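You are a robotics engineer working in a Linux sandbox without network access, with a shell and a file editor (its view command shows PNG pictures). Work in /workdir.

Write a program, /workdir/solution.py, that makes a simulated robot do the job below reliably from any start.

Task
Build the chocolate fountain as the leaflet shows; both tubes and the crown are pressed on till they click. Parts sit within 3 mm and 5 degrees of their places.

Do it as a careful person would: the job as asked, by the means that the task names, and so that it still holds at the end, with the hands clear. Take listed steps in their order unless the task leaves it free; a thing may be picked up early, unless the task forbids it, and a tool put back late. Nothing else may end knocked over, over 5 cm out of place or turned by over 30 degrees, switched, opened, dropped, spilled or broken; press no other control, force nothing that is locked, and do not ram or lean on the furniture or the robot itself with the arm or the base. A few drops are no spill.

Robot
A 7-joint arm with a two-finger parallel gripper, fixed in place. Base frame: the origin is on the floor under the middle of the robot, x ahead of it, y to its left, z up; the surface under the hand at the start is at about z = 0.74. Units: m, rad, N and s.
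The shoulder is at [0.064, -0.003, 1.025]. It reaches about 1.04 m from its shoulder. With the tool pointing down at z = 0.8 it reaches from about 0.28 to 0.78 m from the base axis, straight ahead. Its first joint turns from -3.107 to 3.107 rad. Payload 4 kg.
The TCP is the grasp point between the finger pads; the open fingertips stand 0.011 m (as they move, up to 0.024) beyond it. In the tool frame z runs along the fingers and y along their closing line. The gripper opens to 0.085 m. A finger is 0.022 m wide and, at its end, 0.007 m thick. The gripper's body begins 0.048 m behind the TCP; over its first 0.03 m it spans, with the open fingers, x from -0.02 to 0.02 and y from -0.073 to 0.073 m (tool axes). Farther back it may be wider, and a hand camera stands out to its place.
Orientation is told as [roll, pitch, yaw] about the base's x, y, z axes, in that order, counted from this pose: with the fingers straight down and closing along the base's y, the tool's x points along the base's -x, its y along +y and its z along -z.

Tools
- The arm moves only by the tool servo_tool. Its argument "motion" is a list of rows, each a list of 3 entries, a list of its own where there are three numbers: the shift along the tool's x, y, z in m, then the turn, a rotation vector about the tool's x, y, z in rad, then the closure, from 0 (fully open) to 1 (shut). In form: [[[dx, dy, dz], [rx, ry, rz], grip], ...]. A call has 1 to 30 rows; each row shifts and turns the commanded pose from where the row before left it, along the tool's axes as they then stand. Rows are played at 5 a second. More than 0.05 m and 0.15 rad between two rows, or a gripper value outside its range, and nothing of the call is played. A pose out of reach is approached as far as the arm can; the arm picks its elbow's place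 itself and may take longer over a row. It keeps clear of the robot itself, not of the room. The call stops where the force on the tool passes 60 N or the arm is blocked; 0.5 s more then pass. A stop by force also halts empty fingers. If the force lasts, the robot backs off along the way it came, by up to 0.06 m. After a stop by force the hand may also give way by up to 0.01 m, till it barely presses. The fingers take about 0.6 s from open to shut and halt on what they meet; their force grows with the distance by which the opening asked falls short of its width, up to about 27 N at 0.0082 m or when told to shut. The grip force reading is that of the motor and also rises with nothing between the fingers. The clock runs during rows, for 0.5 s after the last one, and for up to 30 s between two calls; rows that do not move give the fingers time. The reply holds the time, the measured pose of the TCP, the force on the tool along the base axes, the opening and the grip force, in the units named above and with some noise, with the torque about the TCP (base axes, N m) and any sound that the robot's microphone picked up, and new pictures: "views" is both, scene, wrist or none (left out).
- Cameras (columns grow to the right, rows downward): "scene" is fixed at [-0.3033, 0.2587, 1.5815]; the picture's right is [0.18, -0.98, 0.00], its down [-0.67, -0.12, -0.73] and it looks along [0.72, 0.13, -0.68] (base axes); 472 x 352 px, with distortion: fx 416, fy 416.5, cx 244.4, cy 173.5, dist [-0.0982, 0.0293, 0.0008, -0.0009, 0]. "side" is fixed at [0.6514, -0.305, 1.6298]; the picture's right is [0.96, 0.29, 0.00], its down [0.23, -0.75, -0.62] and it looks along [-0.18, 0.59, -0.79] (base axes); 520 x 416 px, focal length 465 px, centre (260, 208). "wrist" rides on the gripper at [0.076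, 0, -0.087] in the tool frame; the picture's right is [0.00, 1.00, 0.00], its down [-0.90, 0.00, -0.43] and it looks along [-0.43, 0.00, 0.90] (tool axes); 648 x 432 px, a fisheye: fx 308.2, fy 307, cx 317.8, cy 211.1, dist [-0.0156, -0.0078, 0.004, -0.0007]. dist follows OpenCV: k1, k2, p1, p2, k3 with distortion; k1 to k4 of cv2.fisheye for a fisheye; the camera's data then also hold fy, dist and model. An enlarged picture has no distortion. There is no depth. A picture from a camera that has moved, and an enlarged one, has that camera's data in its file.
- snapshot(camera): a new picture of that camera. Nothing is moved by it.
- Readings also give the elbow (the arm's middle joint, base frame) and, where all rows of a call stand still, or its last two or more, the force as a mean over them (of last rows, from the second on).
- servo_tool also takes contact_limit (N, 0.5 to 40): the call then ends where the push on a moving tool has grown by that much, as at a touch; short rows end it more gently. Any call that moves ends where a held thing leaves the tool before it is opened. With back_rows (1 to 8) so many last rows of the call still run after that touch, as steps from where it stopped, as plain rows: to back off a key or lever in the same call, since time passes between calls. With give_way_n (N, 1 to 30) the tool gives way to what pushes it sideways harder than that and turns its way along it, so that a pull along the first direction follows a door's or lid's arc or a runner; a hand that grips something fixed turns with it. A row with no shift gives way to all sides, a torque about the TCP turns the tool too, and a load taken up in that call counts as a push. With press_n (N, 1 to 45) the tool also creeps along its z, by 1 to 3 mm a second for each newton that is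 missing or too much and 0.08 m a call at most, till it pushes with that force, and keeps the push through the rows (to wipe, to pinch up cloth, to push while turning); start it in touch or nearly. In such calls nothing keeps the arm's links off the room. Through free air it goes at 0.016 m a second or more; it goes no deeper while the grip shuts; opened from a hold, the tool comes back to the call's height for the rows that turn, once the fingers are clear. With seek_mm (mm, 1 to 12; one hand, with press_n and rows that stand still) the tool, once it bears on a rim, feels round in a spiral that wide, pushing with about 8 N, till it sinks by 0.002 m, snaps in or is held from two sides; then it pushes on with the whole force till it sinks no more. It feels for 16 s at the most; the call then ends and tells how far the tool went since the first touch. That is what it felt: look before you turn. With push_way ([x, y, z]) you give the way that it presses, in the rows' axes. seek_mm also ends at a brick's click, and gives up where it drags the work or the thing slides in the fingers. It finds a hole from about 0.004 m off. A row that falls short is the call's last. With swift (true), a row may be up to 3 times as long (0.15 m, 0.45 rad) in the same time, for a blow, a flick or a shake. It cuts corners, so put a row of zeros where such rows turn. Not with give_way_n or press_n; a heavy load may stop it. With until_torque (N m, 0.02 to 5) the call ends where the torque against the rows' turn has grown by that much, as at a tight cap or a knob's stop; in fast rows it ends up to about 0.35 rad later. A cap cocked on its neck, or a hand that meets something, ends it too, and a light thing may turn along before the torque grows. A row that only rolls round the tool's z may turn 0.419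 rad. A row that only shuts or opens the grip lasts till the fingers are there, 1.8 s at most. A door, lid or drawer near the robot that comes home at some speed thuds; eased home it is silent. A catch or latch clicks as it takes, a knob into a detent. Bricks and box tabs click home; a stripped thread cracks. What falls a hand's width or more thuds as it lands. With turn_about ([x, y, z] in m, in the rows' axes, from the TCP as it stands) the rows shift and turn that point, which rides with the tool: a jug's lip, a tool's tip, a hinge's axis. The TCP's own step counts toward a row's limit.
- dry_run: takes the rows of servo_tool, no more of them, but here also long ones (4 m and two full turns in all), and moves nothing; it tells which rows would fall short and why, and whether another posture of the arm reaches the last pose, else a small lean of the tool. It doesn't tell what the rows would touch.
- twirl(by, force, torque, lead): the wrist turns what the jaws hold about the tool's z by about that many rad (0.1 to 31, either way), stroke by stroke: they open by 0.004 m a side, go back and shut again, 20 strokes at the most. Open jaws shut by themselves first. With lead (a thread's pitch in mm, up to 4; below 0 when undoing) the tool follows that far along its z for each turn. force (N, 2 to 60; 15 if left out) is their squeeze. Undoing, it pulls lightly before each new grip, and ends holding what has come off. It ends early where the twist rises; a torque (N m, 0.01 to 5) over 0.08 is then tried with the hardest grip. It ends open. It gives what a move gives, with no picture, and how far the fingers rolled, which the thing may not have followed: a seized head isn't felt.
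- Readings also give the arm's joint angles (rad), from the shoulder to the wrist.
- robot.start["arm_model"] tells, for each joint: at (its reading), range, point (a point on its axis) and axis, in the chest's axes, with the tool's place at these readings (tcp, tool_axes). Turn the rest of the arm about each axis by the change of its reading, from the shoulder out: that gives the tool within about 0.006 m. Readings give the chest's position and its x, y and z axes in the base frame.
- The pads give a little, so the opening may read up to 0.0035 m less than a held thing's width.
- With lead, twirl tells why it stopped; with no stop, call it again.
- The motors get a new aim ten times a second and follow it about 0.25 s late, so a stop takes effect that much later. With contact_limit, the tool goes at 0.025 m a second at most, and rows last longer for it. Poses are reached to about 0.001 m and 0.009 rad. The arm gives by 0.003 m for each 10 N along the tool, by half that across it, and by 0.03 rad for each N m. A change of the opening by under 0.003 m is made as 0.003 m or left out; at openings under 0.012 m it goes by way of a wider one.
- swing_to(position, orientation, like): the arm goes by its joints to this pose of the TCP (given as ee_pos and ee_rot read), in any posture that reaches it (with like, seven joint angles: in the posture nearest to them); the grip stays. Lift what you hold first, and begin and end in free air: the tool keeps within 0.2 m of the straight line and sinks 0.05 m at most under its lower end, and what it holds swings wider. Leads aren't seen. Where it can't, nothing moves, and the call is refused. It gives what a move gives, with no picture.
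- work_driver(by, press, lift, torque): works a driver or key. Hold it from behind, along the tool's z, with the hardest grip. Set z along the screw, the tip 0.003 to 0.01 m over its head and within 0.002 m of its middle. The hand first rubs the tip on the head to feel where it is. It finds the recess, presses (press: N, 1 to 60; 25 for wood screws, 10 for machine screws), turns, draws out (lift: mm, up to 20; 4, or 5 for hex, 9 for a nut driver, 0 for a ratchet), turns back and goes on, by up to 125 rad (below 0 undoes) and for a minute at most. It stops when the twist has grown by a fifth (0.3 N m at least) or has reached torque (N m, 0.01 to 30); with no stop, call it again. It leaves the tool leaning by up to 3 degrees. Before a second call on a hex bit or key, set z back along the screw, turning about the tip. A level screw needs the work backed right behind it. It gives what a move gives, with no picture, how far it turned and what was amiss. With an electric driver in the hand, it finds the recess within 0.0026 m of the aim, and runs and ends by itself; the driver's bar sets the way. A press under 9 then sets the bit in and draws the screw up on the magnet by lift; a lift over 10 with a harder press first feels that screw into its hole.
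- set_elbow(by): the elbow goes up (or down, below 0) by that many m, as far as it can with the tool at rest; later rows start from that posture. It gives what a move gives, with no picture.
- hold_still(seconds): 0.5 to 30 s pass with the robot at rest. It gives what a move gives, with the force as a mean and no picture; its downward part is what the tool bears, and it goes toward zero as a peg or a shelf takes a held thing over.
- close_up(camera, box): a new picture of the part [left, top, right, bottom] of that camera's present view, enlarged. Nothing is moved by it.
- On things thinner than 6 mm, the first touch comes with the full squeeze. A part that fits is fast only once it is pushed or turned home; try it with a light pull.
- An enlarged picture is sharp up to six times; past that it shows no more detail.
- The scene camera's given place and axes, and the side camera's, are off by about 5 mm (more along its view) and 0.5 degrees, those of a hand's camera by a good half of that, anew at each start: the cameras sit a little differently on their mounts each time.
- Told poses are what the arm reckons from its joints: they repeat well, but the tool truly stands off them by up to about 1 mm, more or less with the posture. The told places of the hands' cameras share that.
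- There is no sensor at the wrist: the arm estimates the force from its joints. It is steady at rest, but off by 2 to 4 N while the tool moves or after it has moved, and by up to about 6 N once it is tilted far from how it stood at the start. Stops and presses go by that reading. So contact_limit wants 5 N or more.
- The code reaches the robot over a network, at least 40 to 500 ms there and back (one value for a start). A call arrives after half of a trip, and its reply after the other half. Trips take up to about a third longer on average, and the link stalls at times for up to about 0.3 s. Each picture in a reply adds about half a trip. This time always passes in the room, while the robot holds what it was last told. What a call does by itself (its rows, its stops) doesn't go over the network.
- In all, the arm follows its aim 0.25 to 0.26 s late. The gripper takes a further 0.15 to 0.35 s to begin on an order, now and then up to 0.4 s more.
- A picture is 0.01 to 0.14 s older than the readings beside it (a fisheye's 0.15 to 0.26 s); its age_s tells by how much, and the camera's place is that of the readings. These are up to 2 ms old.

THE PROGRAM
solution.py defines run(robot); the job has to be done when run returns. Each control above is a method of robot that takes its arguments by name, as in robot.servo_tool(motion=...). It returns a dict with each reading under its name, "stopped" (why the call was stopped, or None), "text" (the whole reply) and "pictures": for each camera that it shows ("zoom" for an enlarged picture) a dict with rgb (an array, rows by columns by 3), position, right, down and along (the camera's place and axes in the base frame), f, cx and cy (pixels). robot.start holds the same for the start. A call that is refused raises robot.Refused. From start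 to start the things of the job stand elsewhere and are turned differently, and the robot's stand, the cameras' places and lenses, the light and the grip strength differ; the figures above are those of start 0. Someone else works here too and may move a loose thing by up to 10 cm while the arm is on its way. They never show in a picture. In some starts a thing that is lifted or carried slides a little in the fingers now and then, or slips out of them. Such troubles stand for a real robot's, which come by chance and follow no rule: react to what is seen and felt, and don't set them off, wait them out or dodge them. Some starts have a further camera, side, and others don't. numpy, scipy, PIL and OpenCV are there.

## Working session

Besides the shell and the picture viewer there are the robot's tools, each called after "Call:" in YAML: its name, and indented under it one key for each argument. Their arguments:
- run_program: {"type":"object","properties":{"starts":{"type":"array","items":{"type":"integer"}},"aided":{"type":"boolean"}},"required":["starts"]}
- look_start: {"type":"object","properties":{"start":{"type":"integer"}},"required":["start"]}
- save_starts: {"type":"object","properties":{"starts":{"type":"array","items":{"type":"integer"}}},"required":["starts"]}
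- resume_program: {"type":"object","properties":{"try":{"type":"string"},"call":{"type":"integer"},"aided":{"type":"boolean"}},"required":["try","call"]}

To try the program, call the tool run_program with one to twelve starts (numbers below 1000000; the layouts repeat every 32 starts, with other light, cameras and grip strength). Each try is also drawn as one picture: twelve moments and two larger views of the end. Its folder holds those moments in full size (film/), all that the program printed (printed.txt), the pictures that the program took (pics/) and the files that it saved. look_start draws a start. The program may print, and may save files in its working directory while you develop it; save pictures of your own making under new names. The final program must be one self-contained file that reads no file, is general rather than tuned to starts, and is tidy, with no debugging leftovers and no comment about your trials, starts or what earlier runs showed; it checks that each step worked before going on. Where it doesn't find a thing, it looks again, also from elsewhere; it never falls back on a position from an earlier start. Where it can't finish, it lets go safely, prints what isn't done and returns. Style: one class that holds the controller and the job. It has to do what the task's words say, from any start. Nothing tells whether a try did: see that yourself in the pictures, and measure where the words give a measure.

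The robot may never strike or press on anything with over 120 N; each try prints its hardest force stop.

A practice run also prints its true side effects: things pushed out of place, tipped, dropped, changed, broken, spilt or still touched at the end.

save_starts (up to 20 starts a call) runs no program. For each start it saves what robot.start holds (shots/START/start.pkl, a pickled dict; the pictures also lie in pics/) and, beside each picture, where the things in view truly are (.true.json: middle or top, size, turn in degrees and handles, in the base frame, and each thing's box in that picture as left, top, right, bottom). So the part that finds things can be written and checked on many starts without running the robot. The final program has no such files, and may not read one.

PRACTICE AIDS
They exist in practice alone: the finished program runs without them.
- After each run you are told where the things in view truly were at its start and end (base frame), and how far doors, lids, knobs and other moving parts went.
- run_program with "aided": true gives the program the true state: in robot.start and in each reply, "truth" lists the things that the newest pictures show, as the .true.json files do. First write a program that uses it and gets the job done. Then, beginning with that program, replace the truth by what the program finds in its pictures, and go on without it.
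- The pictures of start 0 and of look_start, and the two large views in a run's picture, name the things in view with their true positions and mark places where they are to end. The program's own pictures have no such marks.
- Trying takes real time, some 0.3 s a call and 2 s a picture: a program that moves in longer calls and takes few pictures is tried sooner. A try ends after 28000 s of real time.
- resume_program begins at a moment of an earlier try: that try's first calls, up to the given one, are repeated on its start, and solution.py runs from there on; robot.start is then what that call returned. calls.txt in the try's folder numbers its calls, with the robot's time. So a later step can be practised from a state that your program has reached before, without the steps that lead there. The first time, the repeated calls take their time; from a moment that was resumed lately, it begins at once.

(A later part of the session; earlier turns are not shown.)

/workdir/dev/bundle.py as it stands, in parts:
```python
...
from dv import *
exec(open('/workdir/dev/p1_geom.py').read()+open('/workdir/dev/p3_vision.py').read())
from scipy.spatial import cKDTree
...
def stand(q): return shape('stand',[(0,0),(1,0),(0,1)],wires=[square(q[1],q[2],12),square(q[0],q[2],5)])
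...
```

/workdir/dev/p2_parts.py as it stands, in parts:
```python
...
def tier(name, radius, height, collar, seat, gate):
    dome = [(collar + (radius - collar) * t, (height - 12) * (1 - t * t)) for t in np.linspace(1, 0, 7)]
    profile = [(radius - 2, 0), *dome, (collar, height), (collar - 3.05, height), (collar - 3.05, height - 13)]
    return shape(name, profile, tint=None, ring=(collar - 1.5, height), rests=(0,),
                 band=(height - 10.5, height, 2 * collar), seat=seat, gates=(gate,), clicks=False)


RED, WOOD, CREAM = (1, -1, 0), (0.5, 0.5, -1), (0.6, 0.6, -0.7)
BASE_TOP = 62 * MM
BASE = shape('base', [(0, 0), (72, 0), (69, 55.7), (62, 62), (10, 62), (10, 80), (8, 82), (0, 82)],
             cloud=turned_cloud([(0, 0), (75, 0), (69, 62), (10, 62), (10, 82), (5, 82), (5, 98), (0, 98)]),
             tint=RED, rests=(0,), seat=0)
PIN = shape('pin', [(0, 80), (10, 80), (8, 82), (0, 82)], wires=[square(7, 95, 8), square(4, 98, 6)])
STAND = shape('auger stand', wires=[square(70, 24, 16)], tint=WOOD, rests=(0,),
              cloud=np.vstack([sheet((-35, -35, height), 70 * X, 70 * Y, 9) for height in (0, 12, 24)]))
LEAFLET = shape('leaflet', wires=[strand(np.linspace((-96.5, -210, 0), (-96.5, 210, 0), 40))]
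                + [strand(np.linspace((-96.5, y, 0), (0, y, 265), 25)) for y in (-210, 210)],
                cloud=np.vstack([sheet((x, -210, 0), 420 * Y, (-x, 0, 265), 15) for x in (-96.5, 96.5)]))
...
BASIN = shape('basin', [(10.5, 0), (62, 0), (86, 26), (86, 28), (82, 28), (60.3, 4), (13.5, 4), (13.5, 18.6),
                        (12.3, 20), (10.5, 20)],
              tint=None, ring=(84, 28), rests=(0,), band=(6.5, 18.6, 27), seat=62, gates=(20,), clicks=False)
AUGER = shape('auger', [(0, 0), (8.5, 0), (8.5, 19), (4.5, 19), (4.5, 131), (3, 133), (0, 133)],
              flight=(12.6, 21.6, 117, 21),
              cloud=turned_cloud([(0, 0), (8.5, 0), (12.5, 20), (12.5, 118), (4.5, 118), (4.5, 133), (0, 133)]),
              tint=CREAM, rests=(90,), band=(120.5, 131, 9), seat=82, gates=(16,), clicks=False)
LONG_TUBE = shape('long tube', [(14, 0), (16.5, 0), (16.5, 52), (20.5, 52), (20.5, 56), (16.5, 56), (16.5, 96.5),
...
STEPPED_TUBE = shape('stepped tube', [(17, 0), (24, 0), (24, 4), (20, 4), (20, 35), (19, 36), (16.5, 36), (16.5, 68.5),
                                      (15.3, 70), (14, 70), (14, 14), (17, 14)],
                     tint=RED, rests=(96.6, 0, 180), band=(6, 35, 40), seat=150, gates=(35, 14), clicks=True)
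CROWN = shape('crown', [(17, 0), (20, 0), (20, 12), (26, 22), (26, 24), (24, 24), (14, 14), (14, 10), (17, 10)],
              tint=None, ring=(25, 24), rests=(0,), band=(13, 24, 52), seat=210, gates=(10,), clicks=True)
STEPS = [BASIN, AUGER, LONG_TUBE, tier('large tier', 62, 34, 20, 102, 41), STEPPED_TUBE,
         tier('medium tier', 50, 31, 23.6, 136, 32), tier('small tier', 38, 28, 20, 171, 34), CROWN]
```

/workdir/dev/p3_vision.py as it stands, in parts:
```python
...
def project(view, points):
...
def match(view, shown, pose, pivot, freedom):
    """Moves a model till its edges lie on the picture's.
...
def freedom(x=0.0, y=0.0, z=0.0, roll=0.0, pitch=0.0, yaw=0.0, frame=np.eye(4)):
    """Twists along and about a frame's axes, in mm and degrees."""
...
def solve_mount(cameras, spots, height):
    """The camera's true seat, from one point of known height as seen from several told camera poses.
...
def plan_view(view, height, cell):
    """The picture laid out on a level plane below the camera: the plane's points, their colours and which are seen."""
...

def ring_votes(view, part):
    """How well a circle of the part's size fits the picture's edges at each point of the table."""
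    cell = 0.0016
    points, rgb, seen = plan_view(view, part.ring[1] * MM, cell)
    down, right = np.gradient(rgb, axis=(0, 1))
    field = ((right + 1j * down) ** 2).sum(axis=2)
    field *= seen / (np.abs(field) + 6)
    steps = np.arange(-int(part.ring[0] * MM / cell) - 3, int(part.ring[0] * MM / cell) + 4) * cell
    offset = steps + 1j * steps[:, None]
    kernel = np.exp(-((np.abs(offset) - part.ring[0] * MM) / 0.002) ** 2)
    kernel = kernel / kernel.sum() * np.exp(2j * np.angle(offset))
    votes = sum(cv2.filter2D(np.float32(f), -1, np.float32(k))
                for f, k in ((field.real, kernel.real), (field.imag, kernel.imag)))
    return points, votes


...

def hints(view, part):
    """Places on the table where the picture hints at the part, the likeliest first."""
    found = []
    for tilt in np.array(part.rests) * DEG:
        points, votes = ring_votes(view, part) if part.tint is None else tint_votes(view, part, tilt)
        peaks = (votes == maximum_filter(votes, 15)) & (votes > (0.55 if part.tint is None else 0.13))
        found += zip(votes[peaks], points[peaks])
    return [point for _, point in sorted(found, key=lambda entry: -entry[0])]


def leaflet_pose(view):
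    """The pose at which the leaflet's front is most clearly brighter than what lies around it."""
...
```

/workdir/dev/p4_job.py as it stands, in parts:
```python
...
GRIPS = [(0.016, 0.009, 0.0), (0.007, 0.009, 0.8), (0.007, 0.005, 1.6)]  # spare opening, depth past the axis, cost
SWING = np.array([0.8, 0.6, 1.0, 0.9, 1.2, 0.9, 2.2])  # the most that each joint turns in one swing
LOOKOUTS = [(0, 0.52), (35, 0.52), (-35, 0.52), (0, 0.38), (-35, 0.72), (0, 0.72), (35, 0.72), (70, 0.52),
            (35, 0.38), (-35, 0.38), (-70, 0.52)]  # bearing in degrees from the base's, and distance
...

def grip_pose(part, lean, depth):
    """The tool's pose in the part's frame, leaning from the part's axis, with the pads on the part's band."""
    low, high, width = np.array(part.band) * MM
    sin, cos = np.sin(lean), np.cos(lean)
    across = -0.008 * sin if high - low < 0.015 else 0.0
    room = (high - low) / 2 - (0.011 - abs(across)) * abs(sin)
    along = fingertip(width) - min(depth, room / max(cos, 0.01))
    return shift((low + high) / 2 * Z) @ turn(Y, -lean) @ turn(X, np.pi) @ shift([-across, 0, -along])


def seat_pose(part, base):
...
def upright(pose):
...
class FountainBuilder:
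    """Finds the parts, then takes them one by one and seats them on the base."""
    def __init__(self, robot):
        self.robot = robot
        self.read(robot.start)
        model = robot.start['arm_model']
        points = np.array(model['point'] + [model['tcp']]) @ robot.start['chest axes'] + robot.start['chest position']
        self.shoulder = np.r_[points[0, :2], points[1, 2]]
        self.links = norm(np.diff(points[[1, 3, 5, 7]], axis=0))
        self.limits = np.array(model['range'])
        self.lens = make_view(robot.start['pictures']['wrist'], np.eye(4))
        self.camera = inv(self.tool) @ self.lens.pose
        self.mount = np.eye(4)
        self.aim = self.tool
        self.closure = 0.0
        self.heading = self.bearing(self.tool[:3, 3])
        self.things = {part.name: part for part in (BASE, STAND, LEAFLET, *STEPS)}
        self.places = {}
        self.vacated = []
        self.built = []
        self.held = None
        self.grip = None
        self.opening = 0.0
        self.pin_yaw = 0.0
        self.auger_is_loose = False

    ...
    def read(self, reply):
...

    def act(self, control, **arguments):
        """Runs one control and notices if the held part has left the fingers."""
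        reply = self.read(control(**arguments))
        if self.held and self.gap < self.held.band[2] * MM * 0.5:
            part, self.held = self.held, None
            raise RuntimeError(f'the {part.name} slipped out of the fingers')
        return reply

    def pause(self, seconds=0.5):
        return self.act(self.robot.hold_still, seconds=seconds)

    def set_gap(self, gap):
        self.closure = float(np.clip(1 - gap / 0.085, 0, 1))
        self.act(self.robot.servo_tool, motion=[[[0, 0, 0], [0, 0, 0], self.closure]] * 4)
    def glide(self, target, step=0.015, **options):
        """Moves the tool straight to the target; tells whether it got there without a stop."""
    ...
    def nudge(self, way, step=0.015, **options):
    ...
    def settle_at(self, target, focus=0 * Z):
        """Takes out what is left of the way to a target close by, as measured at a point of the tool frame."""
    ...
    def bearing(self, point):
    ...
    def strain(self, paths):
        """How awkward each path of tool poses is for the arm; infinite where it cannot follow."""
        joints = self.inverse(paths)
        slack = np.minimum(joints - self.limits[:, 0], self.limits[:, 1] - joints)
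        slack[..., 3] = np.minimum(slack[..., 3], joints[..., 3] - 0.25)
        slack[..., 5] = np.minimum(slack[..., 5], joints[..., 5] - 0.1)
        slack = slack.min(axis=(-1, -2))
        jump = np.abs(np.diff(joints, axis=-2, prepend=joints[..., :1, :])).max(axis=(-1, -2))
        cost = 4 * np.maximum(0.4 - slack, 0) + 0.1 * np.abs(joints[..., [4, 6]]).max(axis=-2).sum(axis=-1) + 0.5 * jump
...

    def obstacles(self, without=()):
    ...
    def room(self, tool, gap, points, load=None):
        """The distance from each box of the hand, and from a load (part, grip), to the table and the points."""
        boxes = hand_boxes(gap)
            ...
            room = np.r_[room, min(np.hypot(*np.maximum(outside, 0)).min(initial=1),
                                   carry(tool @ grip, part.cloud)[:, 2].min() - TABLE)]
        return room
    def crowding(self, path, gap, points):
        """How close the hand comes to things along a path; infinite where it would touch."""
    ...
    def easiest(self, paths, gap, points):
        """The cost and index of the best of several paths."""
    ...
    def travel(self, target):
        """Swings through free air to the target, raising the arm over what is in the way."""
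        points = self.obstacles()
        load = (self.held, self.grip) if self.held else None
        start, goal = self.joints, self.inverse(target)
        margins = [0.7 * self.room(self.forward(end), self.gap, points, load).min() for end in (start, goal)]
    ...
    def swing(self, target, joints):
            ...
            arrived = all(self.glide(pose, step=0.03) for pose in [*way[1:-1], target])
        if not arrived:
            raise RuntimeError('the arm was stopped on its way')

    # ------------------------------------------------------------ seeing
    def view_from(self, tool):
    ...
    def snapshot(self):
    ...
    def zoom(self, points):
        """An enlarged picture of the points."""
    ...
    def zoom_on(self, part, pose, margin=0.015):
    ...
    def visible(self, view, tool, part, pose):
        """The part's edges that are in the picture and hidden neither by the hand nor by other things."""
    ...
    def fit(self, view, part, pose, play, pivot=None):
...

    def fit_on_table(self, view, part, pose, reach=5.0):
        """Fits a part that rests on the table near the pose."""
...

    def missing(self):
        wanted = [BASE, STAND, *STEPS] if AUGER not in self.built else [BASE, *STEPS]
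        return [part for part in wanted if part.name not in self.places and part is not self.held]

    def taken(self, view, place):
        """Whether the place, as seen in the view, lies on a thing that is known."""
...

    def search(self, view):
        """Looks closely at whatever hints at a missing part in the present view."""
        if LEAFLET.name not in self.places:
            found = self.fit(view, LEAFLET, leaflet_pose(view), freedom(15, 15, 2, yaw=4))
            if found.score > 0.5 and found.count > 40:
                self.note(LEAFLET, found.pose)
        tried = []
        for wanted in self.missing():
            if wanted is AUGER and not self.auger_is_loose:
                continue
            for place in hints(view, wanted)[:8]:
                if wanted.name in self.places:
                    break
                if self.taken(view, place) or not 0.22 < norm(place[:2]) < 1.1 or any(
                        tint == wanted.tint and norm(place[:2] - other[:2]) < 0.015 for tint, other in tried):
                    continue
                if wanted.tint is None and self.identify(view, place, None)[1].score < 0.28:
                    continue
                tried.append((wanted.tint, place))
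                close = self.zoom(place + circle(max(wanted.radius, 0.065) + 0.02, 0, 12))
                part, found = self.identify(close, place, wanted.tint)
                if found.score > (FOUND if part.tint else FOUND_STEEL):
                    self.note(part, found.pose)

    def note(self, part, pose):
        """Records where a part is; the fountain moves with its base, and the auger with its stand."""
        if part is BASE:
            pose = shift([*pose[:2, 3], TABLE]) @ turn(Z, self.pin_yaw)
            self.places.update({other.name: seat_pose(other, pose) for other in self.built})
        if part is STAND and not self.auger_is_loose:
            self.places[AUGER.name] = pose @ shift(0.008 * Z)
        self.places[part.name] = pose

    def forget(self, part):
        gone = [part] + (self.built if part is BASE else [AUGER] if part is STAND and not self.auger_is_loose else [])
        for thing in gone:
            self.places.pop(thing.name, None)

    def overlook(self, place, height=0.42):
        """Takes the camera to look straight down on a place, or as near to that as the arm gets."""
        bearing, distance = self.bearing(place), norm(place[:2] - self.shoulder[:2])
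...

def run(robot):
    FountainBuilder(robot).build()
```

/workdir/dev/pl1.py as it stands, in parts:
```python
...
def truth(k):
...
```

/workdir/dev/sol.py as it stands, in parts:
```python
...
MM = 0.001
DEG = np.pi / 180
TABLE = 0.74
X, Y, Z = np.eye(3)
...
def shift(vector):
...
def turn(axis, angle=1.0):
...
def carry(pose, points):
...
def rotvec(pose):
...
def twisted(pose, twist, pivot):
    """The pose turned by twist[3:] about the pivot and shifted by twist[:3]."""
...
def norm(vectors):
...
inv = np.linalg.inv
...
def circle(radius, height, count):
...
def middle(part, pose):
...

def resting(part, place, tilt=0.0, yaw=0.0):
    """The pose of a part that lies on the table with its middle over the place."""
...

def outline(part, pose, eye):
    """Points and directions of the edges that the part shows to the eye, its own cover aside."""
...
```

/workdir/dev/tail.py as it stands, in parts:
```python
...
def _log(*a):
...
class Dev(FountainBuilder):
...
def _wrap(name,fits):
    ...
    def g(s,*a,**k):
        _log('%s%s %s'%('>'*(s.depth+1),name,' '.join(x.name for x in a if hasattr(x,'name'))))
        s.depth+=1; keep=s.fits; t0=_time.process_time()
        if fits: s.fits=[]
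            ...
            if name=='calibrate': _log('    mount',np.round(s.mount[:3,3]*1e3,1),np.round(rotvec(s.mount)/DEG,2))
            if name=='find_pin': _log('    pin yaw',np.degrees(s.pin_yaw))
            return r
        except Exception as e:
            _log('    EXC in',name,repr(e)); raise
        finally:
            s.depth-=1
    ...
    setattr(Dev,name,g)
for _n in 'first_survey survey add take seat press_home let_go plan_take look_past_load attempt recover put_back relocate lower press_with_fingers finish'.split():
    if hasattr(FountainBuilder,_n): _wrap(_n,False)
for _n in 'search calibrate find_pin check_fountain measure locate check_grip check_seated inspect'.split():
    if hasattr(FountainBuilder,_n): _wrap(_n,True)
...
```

View /workdir/dev/t.png

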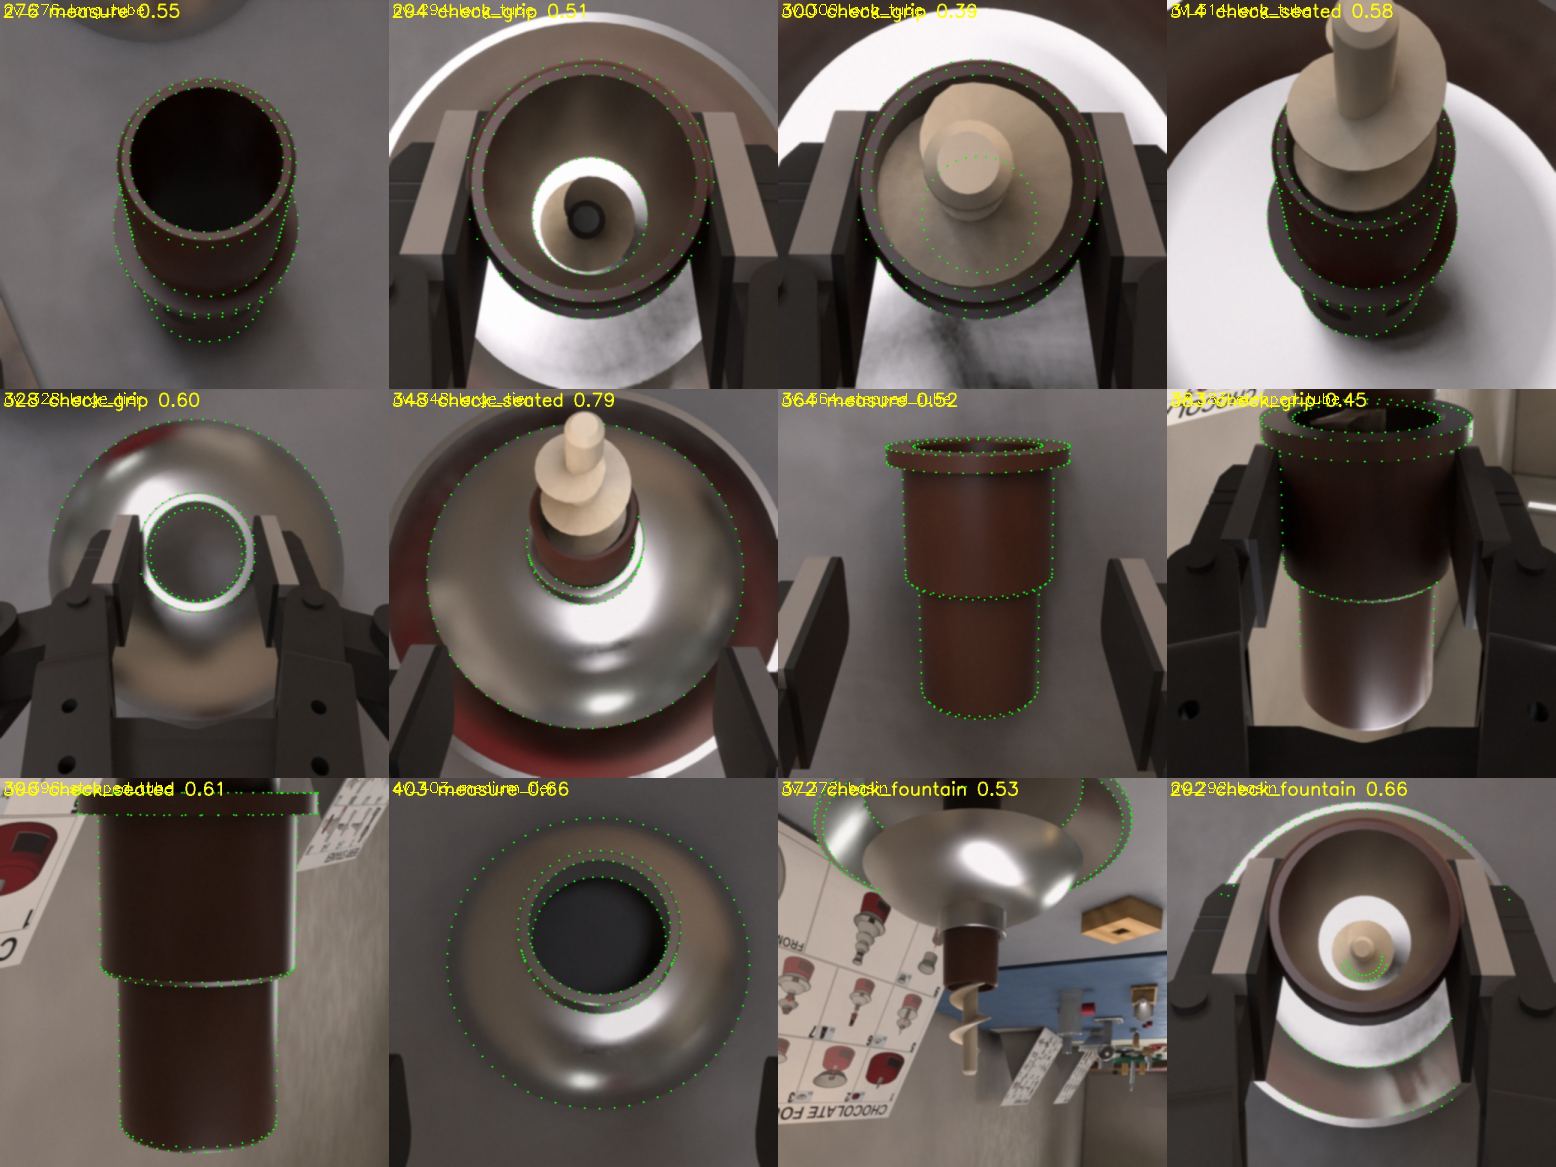

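```bash
cd /workdir && cp dev/p4_job.py dev/p4_old.py && python - <<'E'
s=open('dev/p1_geom.py').read()
i=s.index('def resting('); j=s.index('def outline(')
s=s[:i]+'''def clearance(part, pose):
    """How high the part's lowest point is over the table."""
    return carry(pose, part.cloud)[:, 2].min() - TABLE


def on_table(part, pose):
    return shift(-clearance(part, pose) * Z) @ pose


def resting(part, place, tilt=0.0, yaw=0.0):
    """The pose of a part that lies on the table with its middle over the place."""
    return on_table(part, shift([*place[:2], 0]) @ turn(Z, yaw) @ turn(Y, tilt) @ shift(-part.height / 2 * Z))


'''+s[j:]
open('dev/p1_geom.py','w').write(s)

s=open('dev/p2_parts.py').read()
s=s.replace("(14, 14), (17, 14)],\n                     tint=RED, rests=(96.6, 0, 180), band=(6, 35, 40), seat=150, gates=(35, 14)","(14, 12), (17, 12)],\n                     tint=RED, rests=(96.6, 0, 180), band=(6, 35, 40), seat=152, gates=(35, 12)")
s=s.replace("(collar - 3.05, height - 13)]","(collar - 3.05, height - 14)]")
s=s.replace("20, 102, 41)","20, 102, 42)").replace("23.6, 136, 32)","23.6, 139, 32)").replace("20, 171, 34)","20, 174, 34)").replace("seat=210, gates","seat=212, gates")
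s=s.replace("tint=CREAM, rests=(90,)","tint=CREAM, rests=(90, 0)")
open('dev/p2_parts.py','w').write(s)

s=open('dev/p3_vision.py').read()
s=s.replace("def ring_votes(view, part):","def ring_votes(view, part, floor):").replace("plan_view(view, part.ring[1] * MM, cell)","plan_view(view, floor + part.ring[1] * MM, cell)")
s=s.replace("def hints(view, part):","def hints(view, part, floor=0.0):").replace("ring_votes(view, part) if","ring_votes(view, part, floor) if").replace("else 0.13))","else 0.1))")
open('dev/p3_vision.py','w').write(s)

s=open('dev/p4_job.py').read()
def sub(a,b,new):
    global s
    i=s.index(a); j=s.index(b,i) if b else len(s); s=s[:i]+new+s[j:]
sub("LOOKOUTS =","def grip_pose",'''LOOKOUTS = [(0, 0.62), (-30, 0.55), (35, 0.55), (0, 0.36), (-22, 0.8), (32, 0.38), (-32, 0.38), (20, 0.78),
            (60, 0.55), (-60, 0.55)]  # bearing in degrees from the base's, and distance
FOUND, FOUND_STEEL, STILL_THERE = 0.3, 0.42, 0.22  # shares of its edges that a part shows in an enlarged picture
STANDOFF = 0.09
LIFT = 0.06
TOUCH = 7  # N
HARDEST_PUSH = 40  # N
ATTEMPTS = 8


def require(condition, trouble):
    if not condition:
        raise RuntimeError(trouble)


''')
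s=s.replace('''        self.vacated = []
        self.built = []
        self.held = None
        self.grip = None
        self.opening = 0.0
        self.pin_yaw = 0.0
''','''        self.last_seen = []
        self.surveys = 0
        self.vacated = []
        self.built = []
        self.held = None
        self.grip = None
        self.origin = None
        self.opening = 0.0
        self.clicked = False
        self.pin_yaw = None
''')
sub("    def act(","    def pause(",'''    def act(self, control, **arguments):
        """Runs one control, listens for a click and notices if the held part has left the fingers."""
        reply = self.read(control(**arguments))
        self.clicked |= 'snap' in str(reply.get('heard'))
        if self.held and reply['stopped']:
            self.read(self.robot.hold_still(seconds=0.5))
        if self.held and self.gap < self.held.band[2] * MM * 0.6:
            part, self.held, self.aim = self.held, None, self.tool
            self.last_seen.append(self.tool[:3, 3])
            raise RuntimeError(f'the {part.name} slipped out of the fingers')
        return reply

''')
s=s.replace("        slack[..., 3] = np.minimum(slack[..., 3], joints[..., 3] - 0.25)\n        slack[..., 5] = np.minimum(slack[..., 5], joints[..., 5] - 0.1)\n",
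"        slack[..., 1::2] = np.minimum(slack[..., 1::2], joints[..., 1::2] - [-0.4, 0.25, 0.1])\n")
s=s.replace("carry(tool @ grip, part.cloud)[:, 2].min() - TABLE)]","clearance(part, tool @ grip))]")
s=s.replace('''        if not arrived:
            raise RuntimeError('the arm was stopped on its way')
''','''        require(arrived, 'the arm was stopped on its way')
''')
sub("    def fit_on_table(","    def missing(",'''    def fit_at_rest(self, view, part, pose, reach=5.0):
        """Fits a part that rests near the pose, on the table or on something else."""
        if clearance(part, pose) > 0.02:
            return self.fit(view, part, pose, freedom(2, 2, 4, 2, 2))
        lying = abs(pose[2, 2]) < 0.9
        play = freedom(reach, reach, 1.5, yaw=8 if lying or part is STAND else 0)
        if part is AUGER:
            play = np.vstack([play, freedom(yaw=25, frame=pose)])
        return self.fit(view, part, on_table(part, pose), play)

    def identify(self, view, place, tint):
        """The loose part of this colour that fits best where the place is seen, with its fit."""
        sight = (place - view.pose[:3, 3]) / (place[2] - view.pose[2, 3]) * (tint is not None)
        fits = []
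        for part in (BASE, STAND, *STEPS):
            if part.tint == tint and part not in self.built:
                for tilt in np.array(part.rests) * DEG:
                    spot = place + sight * (middle(part, resting(part, place, tilt))[2] - place[2])
                    yaws = range(0, 360, 20) if np.sin(tilt) > 0.5 else range(0, 90, 15) if part is STAND else [0]
                    spins = range(0, 360, 90) if part is AUGER else [0]
                    fits += [(part, self.fit_at_rest(view, part, resting(part, spot, tilt, yaw * DEG)
                                                     @ turn(Z, spin * DEG), 7.0))
                             for yaw in yaws for spin in spins]
        return max(fits, key=lambda entry: entry[1].score * min(entry[1].count / 100, 1))

''')
sub("    def missing(","    def taken(",'''    def missing(self):
        return [part for part in (BASE, STAND, *STEPS)
                if part.name not in self.places and part is not self.held and part not in self.built]

''')
sub("    def search(",None,'''    def search(self, view):
        """Looks closely at whatever hints at a missing part in the present view."""
        if LEAFLET.name not in self.places:
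            found = self.fit(view, LEAFLET, leaflet_pose(view), freedom(15, 15, 2, yaw=4))
            if found.score > 0.5 and found.count > 40:
                self.note(LEAFLET, found.pose)
        tried = []
        for wanted in self.missing():
            if wanted is AUGER and not self.auger_is_loose:
                continue
            begun = wanted is BASE and self.built
            places = [place for place in (hints(view, BASIN, BASE_TOP) if begun else hints(view, wanted))
                      if 0.22 < norm(place[:2]) < 1.1 and not self.taken(view, place)]
            for place in places[:5]:
                if wanted.name in self.places or self.taken(view, place) or any(
                        tint == wanted.tint and norm(project(view, place) - pixel) < 8 for tint, pixel in tried):
                    continue
                if begun:
                    self.note(BASE, shift(place))
                    self.check_fountain(FOUND)
                elif wanted.tint or self.identify(view, place, None)[1].score > 0.28:
                    tried.append((wanted.tint, project(view, place)))
                    close = self.zoom(place + circle(max(wanted.radius, 0.065) + 0.02, 0, 12))
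                    part, found = self.identify(close, place, wanted.tint)
                    if found.score > (FOUND if part.tint else FOUND_STEEL):
                        self.note(part, found.pose)

    def note(self, part, pose):
        """Records where a part is; the fountain moves with its base, and the auger with its stand."""
        if part is BASE:
            pose = shift([*pose[:2, 3], TABLE]) @ turn(Z, self.pin_yaw or 0.0)
            self.places.update({other.name: seat_pose(other, pose) for other in self.built})
            self.heading = self.bearing(pose[:3, 3])
        if part is STAND and not self.auger_is_loose:
            self.places[AUGER.name] = pose @ shift(0.008 * Z)
        self.places[part.name] = pose

    def forget(self, part):
        """Records that a part is not where it was."""
        self.last_seen.append(middle(part, self.places.pop(part.name)))
        if part is BASE:
            self.pin_yaw = None
        for thing in self.built if part is BASE else [AUGER] if part is STAND and not self.auger_is_loose else []:
            self.places.pop(thing.name, None)

    def overlook(self, place, height=0.42):
        """Takes the camera over a place, so that the place shows beyond the fingers and what they hold."""
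        ahead = (22 if self.held else 9) * DEG + np.arctan2(self.camera[0, 2], self.camera[2, 2])
        spot = shift([*place[:2], TABLE]) @ turn(Z, self.bearing(place))
        options = [(lean * DEG, up) for lean in (22, 10, 34, 0, 46, -12) for up in (0, 0.05, 0.1, 0.15)]
        tools = np.array([spot @ shift((height + up) * (Z - np.tan(lean + ahead) * X)) @ turn(Y, -lean)
                          @ turn(X, np.pi) @ shift(-self.camera[:3, 3]) for lean, up in options])
        costs = self.strain(tools[:, None]) + [abs(lean - 22 * DEG) + 6 * up for lean, up in options]
        points = self.obstacles()
        for index in np.argsort(costs)[:np.isfinite(costs).sum()]:
            if self.room(tools[index], self.gap, points, self.load()).min() > 0.04:
                return self.travel(tools[index])
        raise RuntimeError('there is no room to look from')

    def survey(self):
        """Looks over the table, first where something has gone missing, till every part is found."""
        if self.missing() and not self.held:
            self.set_gap(0)
        skew = 10 * np.sin(2.4 * self.surveys)
        self.surveys += 1
        while self.last_seen and self.missing():
            self.overlook(self.last_seen.pop(), 0.5)
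            self.search(self.snapshot())
        self.last_seen = []
        for angle, distance in LOOKOUTS:
            if self.missing():
                angle = self.heading + (angle + skew) * DEG
                self.overlook(self.shoulder + distance * np.array([np.cos(angle), np.sin(angle), 0]), 0.5)
                self.search(self.snapshot())

    def find(self, *parts):
        """Makes sure that the places of these parts are known."""
        if self.last_seen or any(part.name not in self.places for part in parts):
            self.survey()
        for part in parts:
            require(part.name in self.places, f'the {part.name} is nowhere to be seen')

    def calibrate(self):
        """Works out how the camera really sits on the hand by looking at the base with the wrist turned."""
        self.find(BASE)
        top = self.places[BASE.name][:3, 3] + BASE_TOP * Z
        looks = [(0.2, -1.5), (0.1, -2.0), (0.1, 0.0), (0.1, 2.0), (0.2, 1.5)]
        paths = np.array([[shift(top) @ turn(Z, self.bearing(top)) @ turn(Y, -lean) @ turn(X, np.pi)
                           @ shift(-distance * Z) @ turn(Z, spin) for distance, spin in looks]
                          for lean in np.array([0, 8, -8, 16, 24, 32]) * DEG])
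        cameras, spots = [], []
        for tool in paths[np.argmax(np.isfinite(self.strain(paths[:, :, None]).sum(axis=1)))]:
            self.travel(tool)
            view = self.zoom_on(BASE, self.places[BASE.name])
            found = self.fit(view, BASE, self.places[BASE.name], freedom(7, 7, 5))
            if found.score < FOUND:
                self.forget(BASE)
                raise RuntimeError('the base is no longer where it was')
            cameras.append(view.pose @ inv(self.mount))
            spots.append(carry(cameras[-1] @ inv(view.pose) @ found.pose, BASE_TOP * Z[None])[0])
        mount, top, miss = solve_mount(cameras, spots, TABLE + BASE_TOP)
        require(miss < 2 * MM, 'the looks at the base do not agree')
        self.mount = mount
        self.note(BASE, shift(top))

    def find_pin(self):
        """Measures how the square pin is turned."""
        if not self.held:
            self.set_gap(0.085)
        yaws = []
        for height, aside in ((0.28, 0.0), (0.31, 0.02), (0.31, -0.02), (0.34, 0.0)):
            self.overlook(self.places[BASE.name][:3, 3] + aside * Y, height + 0.12 * bool(self.held))
            require(self.check_fountain(), 'the fountain is no longer where it was')
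            base = self.places[BASE.name]
            view = self.zoom(carry(base, PIN.cloud))
            found = max((self.fit(view, PIN, base @ turn(Z, yaw * DEG), freedom(1, 1, 1, yaw=8))
                         for yaw in range(0, 90, 10)), key=lambda fit: fit.score)
            yaw = np.exp(4j * np.arctan2(found.pose[1, 0], found.pose[0, 0]))
            agreeing = [other for other in yaws if abs(np.angle(yaw / other)) < 4 * 3 * DEG]
            if agreeing:
                self.pin_yaw = np.angle(yaw + agreeing[0]) / 4
                return self.note(BASE, base)
            yaws.append(yaw)
        raise RuntimeError('the turn of the pin cannot be made out')

    def fountain_edges(self, view, tool, base):
        edges = [self.visible(view, tool, part, seat_pose(part, base))
                 for part in (BASE, *self.built) if part is not AUGER]
        return tuple(np.vstack(column) for column in zip(*edges))

    def fit_fountain(self):
        """Fits all that is built so far in an enlarged picture; None where too little of it shows."""
        base = self.places[BASE.name]
        points = self.fountain_edges(self.view_from(self.tool), self.tool, base)[0]
        if len(points) < 60:
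            return None
        view = self.zoom(np.vstack([points + 0.012 * way for way in (X, -X, Y, -Y)]))
        return match(view, lambda moved: self.fountain_edges(view, self.tool, moved), base, base[:3, 3],
                     freedom(4, 4, 1))

    def check_fountain(self, least=STILL_THERE):
        """Measures the fountain's place anew from where the camera is; tells whether it was there."""
        found = self.fit_fountain()
        if found and found.score > least:
            self.note(BASE, found.pose)
        else:
            self.forget(BASE)
        return BASE.name in self.places

    def measure(self, part):
        """Measures a loose part's pose anew from where the camera is."""
        in_stand = part is AUGER and not self.auger_is_loose
        thing = STAND if in_stand else part
        view = self.zoom(np.vstack([carry(self.places[one.name], one.cloud) + 0.015 * way
                                    for one in (part, thing) for way in (X, -X, Y, -Y)]))
        found = self.fit_at_rest(view, thing, self.places[thing.name])
        if found.score > STILL_THERE:
            self.note(thing, found.pose)
            if not in_stand:
                return found.pose
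            found = max((self.fit(view, AUGER, self.places[AUGER.name] @ turn(Z, spin * DEG),
                                  freedom(1, 1, 1, 0.7, 0.7)) for spin in range(0, 360, 90)), key=lambda fit: fit.score)
            if found.score > STILL_THERE:
                self.note(AUGER, found.pose)
                return found.pose
            thing, self.auger_is_loose = AUGER, True
        self.forget(thing)
        raise RuntimeError(f'the {thing.name} is no longer where it was')

    def locate(self, part):
        """Makes sure that the part, and the things around it, are where they are thought to be."""
        self.find(BASE, part)
        self.overlook(middle(part, self.places[part.name]))
        view = self.snapshot()
        for thing in (STAND, *STEPS):
            pose = self.places.get(thing.name)
            if pose is None or thing in self.built or (thing is AUGER and not self.auger_is_loose):
                continue
            found = self.fit_at_rest(view, thing, pose)
            whole = len(outline(thing, pose, view.pose[:3, 3])[0])
            if found.count < 0.6 * whole or norm(pose[:2, 3] - view.pose[:2, 3]) > 0.35:
                continue
            if found.score < FOUND_STEEL:
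                found = self.fit_at_rest(self.zoom_on(thing, pose), thing, pose)
            if found.score > STILL_THERE:
                self.note(thing, found.pose)
            else:
                self.forget(thing)
        self.search(view)
        self.find(BASE, part)

    def check_grip(self, fresh=False):
        """Measures how the held part sits in the fingers; an earlier measure stands unless the part has slid."""
        part, pose = self.held, self.tool @ self.grip
        view = self.zoom_on(part, pose, 0.012)
        pivot = carry(pose, np.mean(part.band[:2]) * MM * Z[None])[0]
        still = self.fit(view, part, pose, freedom(0.03, 0.03, 0.03, frame=self.tool))
        play = freedom(3, 0.5, 3, 0.5, 3, 0.5, frame=self.tool)
        found = max((self.fit(view, part, twisted(pose, np.r_[np.zeros(3), pitch * DEG * self.tool[:3, 1]], pivot),
                              play, pivot) for pitch in (0, -8, 8, -16, 16)), key=lambda fit: fit.score)
        if found.score > max(STILL_THERE, still.score * (1.0 if fresh else 1.2)):
            self.grip = inv(self.tool) @ found.pose

    # ------------------------------------------------------------ planning

    def load(self):
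        return (self.held, self.grip) if self.held else None

    def clear_height(self):
        """The height at which a part's foot passes over the fountain."""
        return TABLE + max(part.seat * MM + part.height for part in (BASE, *self.built)) + 0.04

    def rise(self, part, pose):
        """How far a part has to be lifted from the pose to come free."""
        return max(self.clear_height() - pose[2, 3], 0.03) if clearance(part, pose) > 0.05 else LIFT

    def seats(self, part):
        """The poses that the part may have in the fountain."""
        return seat_pose(part, self.places[BASE.name]) @ turn(Z, np.arange(0, 360, 90 if part is AUGER else 10) * DEG)

    def parkings(self, part, pose):
        """Poses like this one, turned every way, at the free places that the wide parts have left on the table."""
        points = self.obstacles([part.name])
        reach = np.hypot(part.radius, part.height / 2) + 0.015
        return [np.array([on_table(part, shift(spot) @ turn(Z, yaw) @ shift(-middle(part, pose)) @ pose)
                          for yaw in np.arange(0, 360, 10) * DEG])
                for spot in self.vacated if norm(points[:, :2] - spot[:2]).min() > reach]

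    def plan_put(self, part, grip, gap, goals):
        """The cost of putting the part at one of the goals with this grip, and the best of them."""
        tools = goals @ inv(grip)
        paths = np.stack([shift(self.rise(part, goals[0]) * Z) @ tools, shift(0.04 * Z) @ tools, tools,
                          tools @ shift(-STANDOFF / 2 * Z), tools @ shift(-STANDOFF * Z)], axis=1)
        cost, index = self.easiest(paths, gap, self.obstacles([part.name]))
        return cost, None if index is None else goals[index]

    def plan_take(self, part, pose, goals):
        """The best grip (the part's pose in the tool frame) and opening for moving the part to a goal, if any."""
        standing = abs(pose[2, 2]) > 0.9
        level = 0.0 if standing else np.arctan2(pose[2, 1], pose[2, 0])
        spins = turn(Z, level + np.arange(0, 360, 10) * DEG)
        options = [(lean, style) for lean in np.arange(-175, 180, 5) * DEG for style in GRIPS]
        holds = np.vstack([spins @ grip_pose(part, lean, style[1]) for lean, style in options])
        tools = pose @ holds
        paths = np.stack([tools, tools @ shift(-STANDOFF / 2 * Z), shift(self.rise(part, pose) * Z) @ tools,
                          tools @ shift(-STANDOFF * Z)], axis=1)
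        costs = self.strain(paths) + np.repeat([1.5 * abs(lean) + 0.3 * (lean < 0 and standing) + style[2]
                                                for lean, style in options], len(spins))
        costs += 3 * np.abs(tools[:, 2, 1]) + 0.9 * np.arccos(np.clip(-tools[:, 2, 2], -1, 1)) * (not upright(pose))
        costs[(tools[:, 2, 2] > -0.4 * (clearance(part, pose) < 0.05)) | (np.abs(tools[:, 2, 1]) > 0.55)] = np.inf
        points = np.vstack([self.obstacles([part.name]), carry(pose, part.cloud)])
        all_round = upright(goals[0]) and part is not AUGER
        best, choice, putting = np.inf, None, {}
        for index in np.argsort(costs):
            if costs[index] >= best - 0.2:
                break
            gap = part.band[2] * MM + options[index // len(spins)][1][0]
            key = index // len(spins) if all_round else index
            if np.isfinite(putting.get(key, 0)):
                cost = costs[index] + self.crowding(paths[index], gap, points)
                if cost < best and key not in putting:
                    putting[key] = self.plan_put(part, inv(holds[index]), gap, goals)[0]
                if cost + putting.get(key, 0) < best:
                    best, choice = cost + putting[key], (inv(holds[index]), gap)
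        return choice

    # ------------------------------------------------------------ handling

    def take(self, part, grip, gap):
        """Grips the part and lifts it."""
        self.travel(self.places[part.name] @ inv(grip) @ shift(-STANDOFF * Z))
        self.opening = gap
        self.set_gap(gap)
        for back in (0.04, 0.0, None):
            before = self.places[part.name]
            pose = self.measure(part)
            if part is AUGER and not self.auger_is_loose:
                grip = grip @ turn(Z, np.round(rotvec(inv(before) @ pose)[2] / (90 * DEG)) * 90 * DEG)
            if back is not None:
                tool = pose @ inv(grip) @ shift(-back * Z)
                require(self.glide(tool, step=0.005, contact_limit=TOUCH + 1),
                        f'the hand met something on its way to the {part.name}')
            if back == 0:
                self.settle_at(tool)
        require(norm((pose @ inv(grip) - self.tool)[:3, 3]) < 0.004, f'the {part.name} has shifted')
        self.set_gap(0)
        require(abs(self.gap - part.band[2] * MM) < 0.004, f'the fingers did not close on the {part.name}')
        self.held, self.grip, self.origin = part, inv(self.tool) @ pose, self.places.pop(part.name)
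        self.auger_is_loose |= part is AUGER
        if part.radius > 0.045 and clearance(part, pose) < 0.02:
            self.vacated.append(middle(part, pose))
        self.nudge(self.rise(part, pose) * Z, step=0.01)
        self.check_grip(fresh=True)

    def height_over(self, goal):
        return (self.tool @ self.grip)[2, 3] - goal[2, 3]

    def line_up(self, goal, height):
        """The tool pose that holds the part at this height over the goal."""
        return shift(height * Z) @ goal @ inv(self.grip)

    def look_past_load(self, hover):
        """Measures the fountain's place from the pose nearest to the hover pose where the load does not hide it."""
        part = BASIN if self.built else BASE
        offsets = sorted(0.04 * (np.array(list(np.ndindex(13, 13, 3))) - [6, 6, 0]), key=norm)
        points = self.obstacles()
        for tool in shift(offsets) @ hover:
            if np.isfinite(self.strain(tool[None])):
                edges = self.visible(self.view_from(tool), tool, part, self.places[part.name])[0]
                wide = norm(edges[:, :2] - self.places[part.name][:2, 3]) > 0.055
                if wide.sum() > 90 and self.room(tool, self.gap, points, self.load()).min() > 0.03:
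                    self.travel(tool)
                    return require(self.check_fountain(), 'the fountain is no longer where it was')
        raise RuntimeError('the fountain cannot be seen past the load')

    def bring_over_fountain(self, part):
        """Holds the part over its seat, clear of the fountain; gives the pose that it is to have there."""
        self.find(BASE)
        if part is AUGER and self.pin_yaw is None:
            self.find_pin()
        goal = self.plan_put(part, self.grip, self.opening, self.seats(part))[1]
        if goal is None:
            self.put_down()
            raise RuntimeError(f'the {part.name} cannot be seated with this grip')
        hover = self.rise(part, goal)
        self.look_past_load(self.line_up(goal, hover))
        goal[:2, 3] = self.places[BASE.name][:2, 3]
        self.check_grip()
        if norm((self.line_up(goal, hover) - self.tool)[:3, 3]) > 0.015:
            self.travel(self.line_up(goal, hover))
            self.check_grip()
        self.glide(self.line_up(goal, hover), step=0.005)
        return goal

    def sink(self, goal, height):
        """Lowers the held part straight down to this height over the goal; tells whether nothing held it up."""
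        for limit in (TOUCH, TOUCH + 3):
            if self.nudge((height - self.height_over(goal)) * Z, step=0.003, contact_limit=limit):
                return True
            if self.height_over(goal) < max(height, 0) + 0.004:
                break
        return False

    def pass_gate(self, part, goal, gate):
        """Leads the held part into the close fit that begins at this height, feeling around for it if need be."""
        trials = [np.eye(4)] + list(shift(circle(1.8 * MM, 0, 6)[[0, 3, 1, 4, 2, 5]]))
        if part is AUGER:
            trials[1:1] = turn(Z, np.array([15, -15, 30, -30, 45]) * DEG)
        for trial in trials:
            require(self.glide(self.line_up(goal @ trial, gate + 0.005), step=0.005, contact_limit=TOUCH),
                    f'the {part.name} caught on the fountain')
            self.check_grip()
            self.settle_at(self.line_up(goal @ trial, gate + 0.005), self.grip[:3, 3])
            if self.sink(goal, gate - 0.006) or self.height_over(goal) < gate - 0.005:
                return goal @ turn(rotvec(trial))
            self.nudge((gate + 0.005 - self.height_over(goal)) * Z, step=0.003)
            if trial is trials[0]:
                found = self.fit_fountain()
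                require(not found or found.score > STILL_THERE, 'the fountain does not seem to be where it was')
        raise RuntimeError(f'the {part.name} caught on the fountain')

    def seat(self, part):
        """Brings the held part over the fountain, lowers it onto its seat and lets go of it."""
        goal = self.bring_over_fountain(part)
        self.clicked = False
        for gate in part.gates:
            goal = self.pass_gate(part, goal, gate * MM)
        require(not self.sink(goal, -0.012), f'the {part.name} met no seat')
        require(self.height_over(goal) < 0.006, f'the {part.name} caught on the fountain')
        if part.clicks:
            self.press_home()
        self.let_go(goal)
        require(self.clicked or not part.clicks, f'the {part.name} did not click')

    def press_home(self):
        """Pushes the held part down, a little harder each time, till it clicks."""
        push, height = self.reply['ft_force'][2], self.tool[2, 3]
        for _ in range(20):
            home = self.clicked
            self.nudge(-0.002 * Z, step=0.001)
            if home or self.reply['ft_force'][2] - push > HARDEST_PUSH or height - self.tool[2, 3] > 0.008:
                break

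    def let_go(self, pose):
        """Eases off, opens the fingers and draws the hand back from the part, which is now at the pose."""
        if self.tool[2, 3] - self.aim[2, 3] > 0.0015:
            self.nudge((self.tool[2, 3] - self.aim[2, 3]) * Z, step=0.003)
        self.places[self.held.name] = pose
        self.held = None
        self.set_gap(self.opening)
        self.glide(self.aim @ shift(-STANDOFF * Z), step=0.01)

    def put_down(self, goals=None):
        """Sets the held part down on the table: at one of the goals, else on a free place or where it was."""
        part = self.held
        choices = [goals] if goals is not None else self.parkings(part, self.origin)
        if goals is None and clearance(part, self.origin) < 0.02:
            choices = [self.origin[None]] + choices
        plans = [self.plan_put(part, self.grip, self.opening, choice) for choice in choices]
        goal = next((goal for _, goal in plans if goal is not None), None)
        require(goal is not None, f'there is no place to put the {part.name} down')
        self.travel(self.line_up(goal, LIFT))
        self.check_grip()
        self.glide(self.line_up(goal, 0.02), step=0.005, contact_limit=TOUCH)
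        self.sink(goal, -0.006)
        require(self.height_over(goal) < 0.006, f'something is in the way of the {part.name}')
        self.let_go(goal)
        self.auger_is_loose &= not (part is AUGER and clearance(part, goal) > 0.004)

    def move_closer(self, part):
        """Moves a part that no grip would bring to its seat to a place from where one does."""
        pose = self.places[part.name]
        for goals in self.parkings(part, pose):
            for first in range(0, len(goals), 6):
                plan = (self.plan_take(part, goals[first + 1], self.seats(part))
                        and self.plan_take(part, pose, goals[first:first + 3]))
                if plan:
                    self.take(part, *plan)
                    return self.put_down(goals[first:first + 3])
        raise RuntimeError(f'the {part.name} cannot be reached')

    def draw_back(self):
        """Takes the hand out from among the things: straight up with a load, else backwards with the fingers open."""
        if self.held:
            self.nudge(max(self.clear_height() - (self.tool @ self.grip)[2, 3], 0) * Z, step=0.008)
        elif self.tool[2, 3] < self.clear_height() + 0.06:
            self.set_gap(max(self.opening, self.gap))
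            self.glide(self.aim @ shift(-STANDOFF * Z), step=0.01)

    # ------------------------------------------------------------ the job

    def is_seated(self, part):
        """Whether the present view shows the part on its seat; records it if it shows it somewhere close by."""
        seat = self.places.get(part.name, self.seats(part)[0])
        view = self.zoom_on(part, seat)
        found = max((self.fit(view, part, seat @ turn(Z, spin * DEG), freedom(1.5, 1.5, 3, 1.5, 1.5))
                     for spin in range(0, 360, 90 if part is AUGER else 360)), key=lambda fit: fit.score)
        off = middle(part, found.pose) - middle(part, self.seats(part)[0])
        return found.score > STILL_THERE and np.abs(off).max() < 0.003 and found.pose[2, 2] > np.cos(4 * DEG)

    def check_seated(self, part):
        """Looks at the part that was just let go, from elsewhere too if need be."""
        for height, aside in ((None, 0), (0.26, 0.05), (0.3, -0.08)):
            if height:
                self.overlook(self.places[BASE.name][:3, 3] + aside * Y, part.seat * MM + part.height + height)
                require(self.check_fountain(), 'the fountain is no longer where it was')
            if self.is_seated(part):
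                return self.built.append(part)
        raise RuntimeError(f'the {part.name} does not sit right')

    def add(self, part):
        """Does one step of the leaflet."""
        if not self.held:
            if part is AUGER and self.pin_yaw is None:
                self.find(BASE)
                self.find_pin()
            self.locate(part)
            plan = self.plan_take(part, self.places[part.name], self.seats(part))
            if not plan:
                self.move_closer(part)
                self.locate(part)
                plan = self.plan_take(part, self.places[part.name], self.seats(part))
                require(plan, f'the {part.name} cannot be reached')
            self.take(part, *plan)
        self.seat(part)
        self.check_seated(part)

    def insist(self, step, *arguments):
        """Runs a step, drawing back and starting it anew after a mishap; tells whether it got done."""
        for attempt in range(ATTEMPTS):
            try:
                if attempt:
                    self.draw_back()
                step(*arguments)
                return True
            except (RuntimeError, self.robot.Refused) as trouble:
                print(f'Mishap: {trouble}.')
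        return False

    def withdraw(self):
        """Frees the hand and takes it well above the table."""
        if self.held:
            self.draw_back()
            self.put_down()
        self.nudge(max(TABLE + 0.36 - self.tool[2, 3], 0) * Z, step=0.02)

    def build(self):
        self.withdraw()
        if self.insist(self.calibrate):
            for part in STEPS:
                if not self.insist(self.add, part):
                    break
        self.insist(self.withdraw)
        undone = [part.name for part in STEPS if part not in self.built]
        print(f"Not in place: {', '.join(undone)}." if undone else 'The fountain is built.')


def run(robot):
    FountainBuilder(robot).build()
''')
s=s.replace("        load = (self.held, self.grip) if self.held else None\n        start, goal","        load = self.load()\n        start, goal")
open('dev/p4_job.py','w').write(s)

s=open('dev/tail.py').read()
s=s.replace("attempt recover put_back relocate lower press_with_fingers finish","draw_back put_down move_closer pass_gate withdraw find")
s=s.replace("check_fountain measure","measure").replace("check_seated inspect","is_seated")
s=s.replace("def run(robot):\n    b=Dev","""def _ff(s):
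    f=FountainBuilder.fit_fountain(s); t=s.robot.truth.get('fountain base')
    _log('    fountain', f and 'score %.2f n %d at %s moved %s ERR %s'%(f.score,f.count,np.round(f.pose[:3,3]*1e3,1),np.round((f.pose-s.places['base'])[:3,3]*1e3,1),t and np.round((f.pose[:2,3]-t['centre'][:2])*1e3,1)))
    return f
Dev.fit_fountain=_ff
def run(robot):
    b=Dev""")
s=s.replace("_log('    EXC in',name,repr(e)); raise","""
            if not getattr(e,'seen',0): _log('    EXC in',name,repr(e)); e.seen=1
            raise""")
s=s.replace("        except Exception as e:\n            \n","        except Exception as e:\n")
s=s.replace("            if name=='find_pin'","            if name=='check_grip' and s.held: _log('    grip change',np.round((s.grip-g0)[:3,3]*1e3,1),np.round(rotvec(s.grip@inv(g0))/DEG,1))\n            if name=='find_pin'")
s=s.replace("s.depth+=1; keep=s.fits;","s.depth+=1; g0=s.grip; keep=s.fits;")
open('dev/tail.py','w').write(s)
E
python dev/make.py tail.py && python -m pyflakes dev/sol.py 2>/dev/null; python -c "
import ast;ast.parse(open('/workdir/solution.py').read())"
```

```text
(no output)
```

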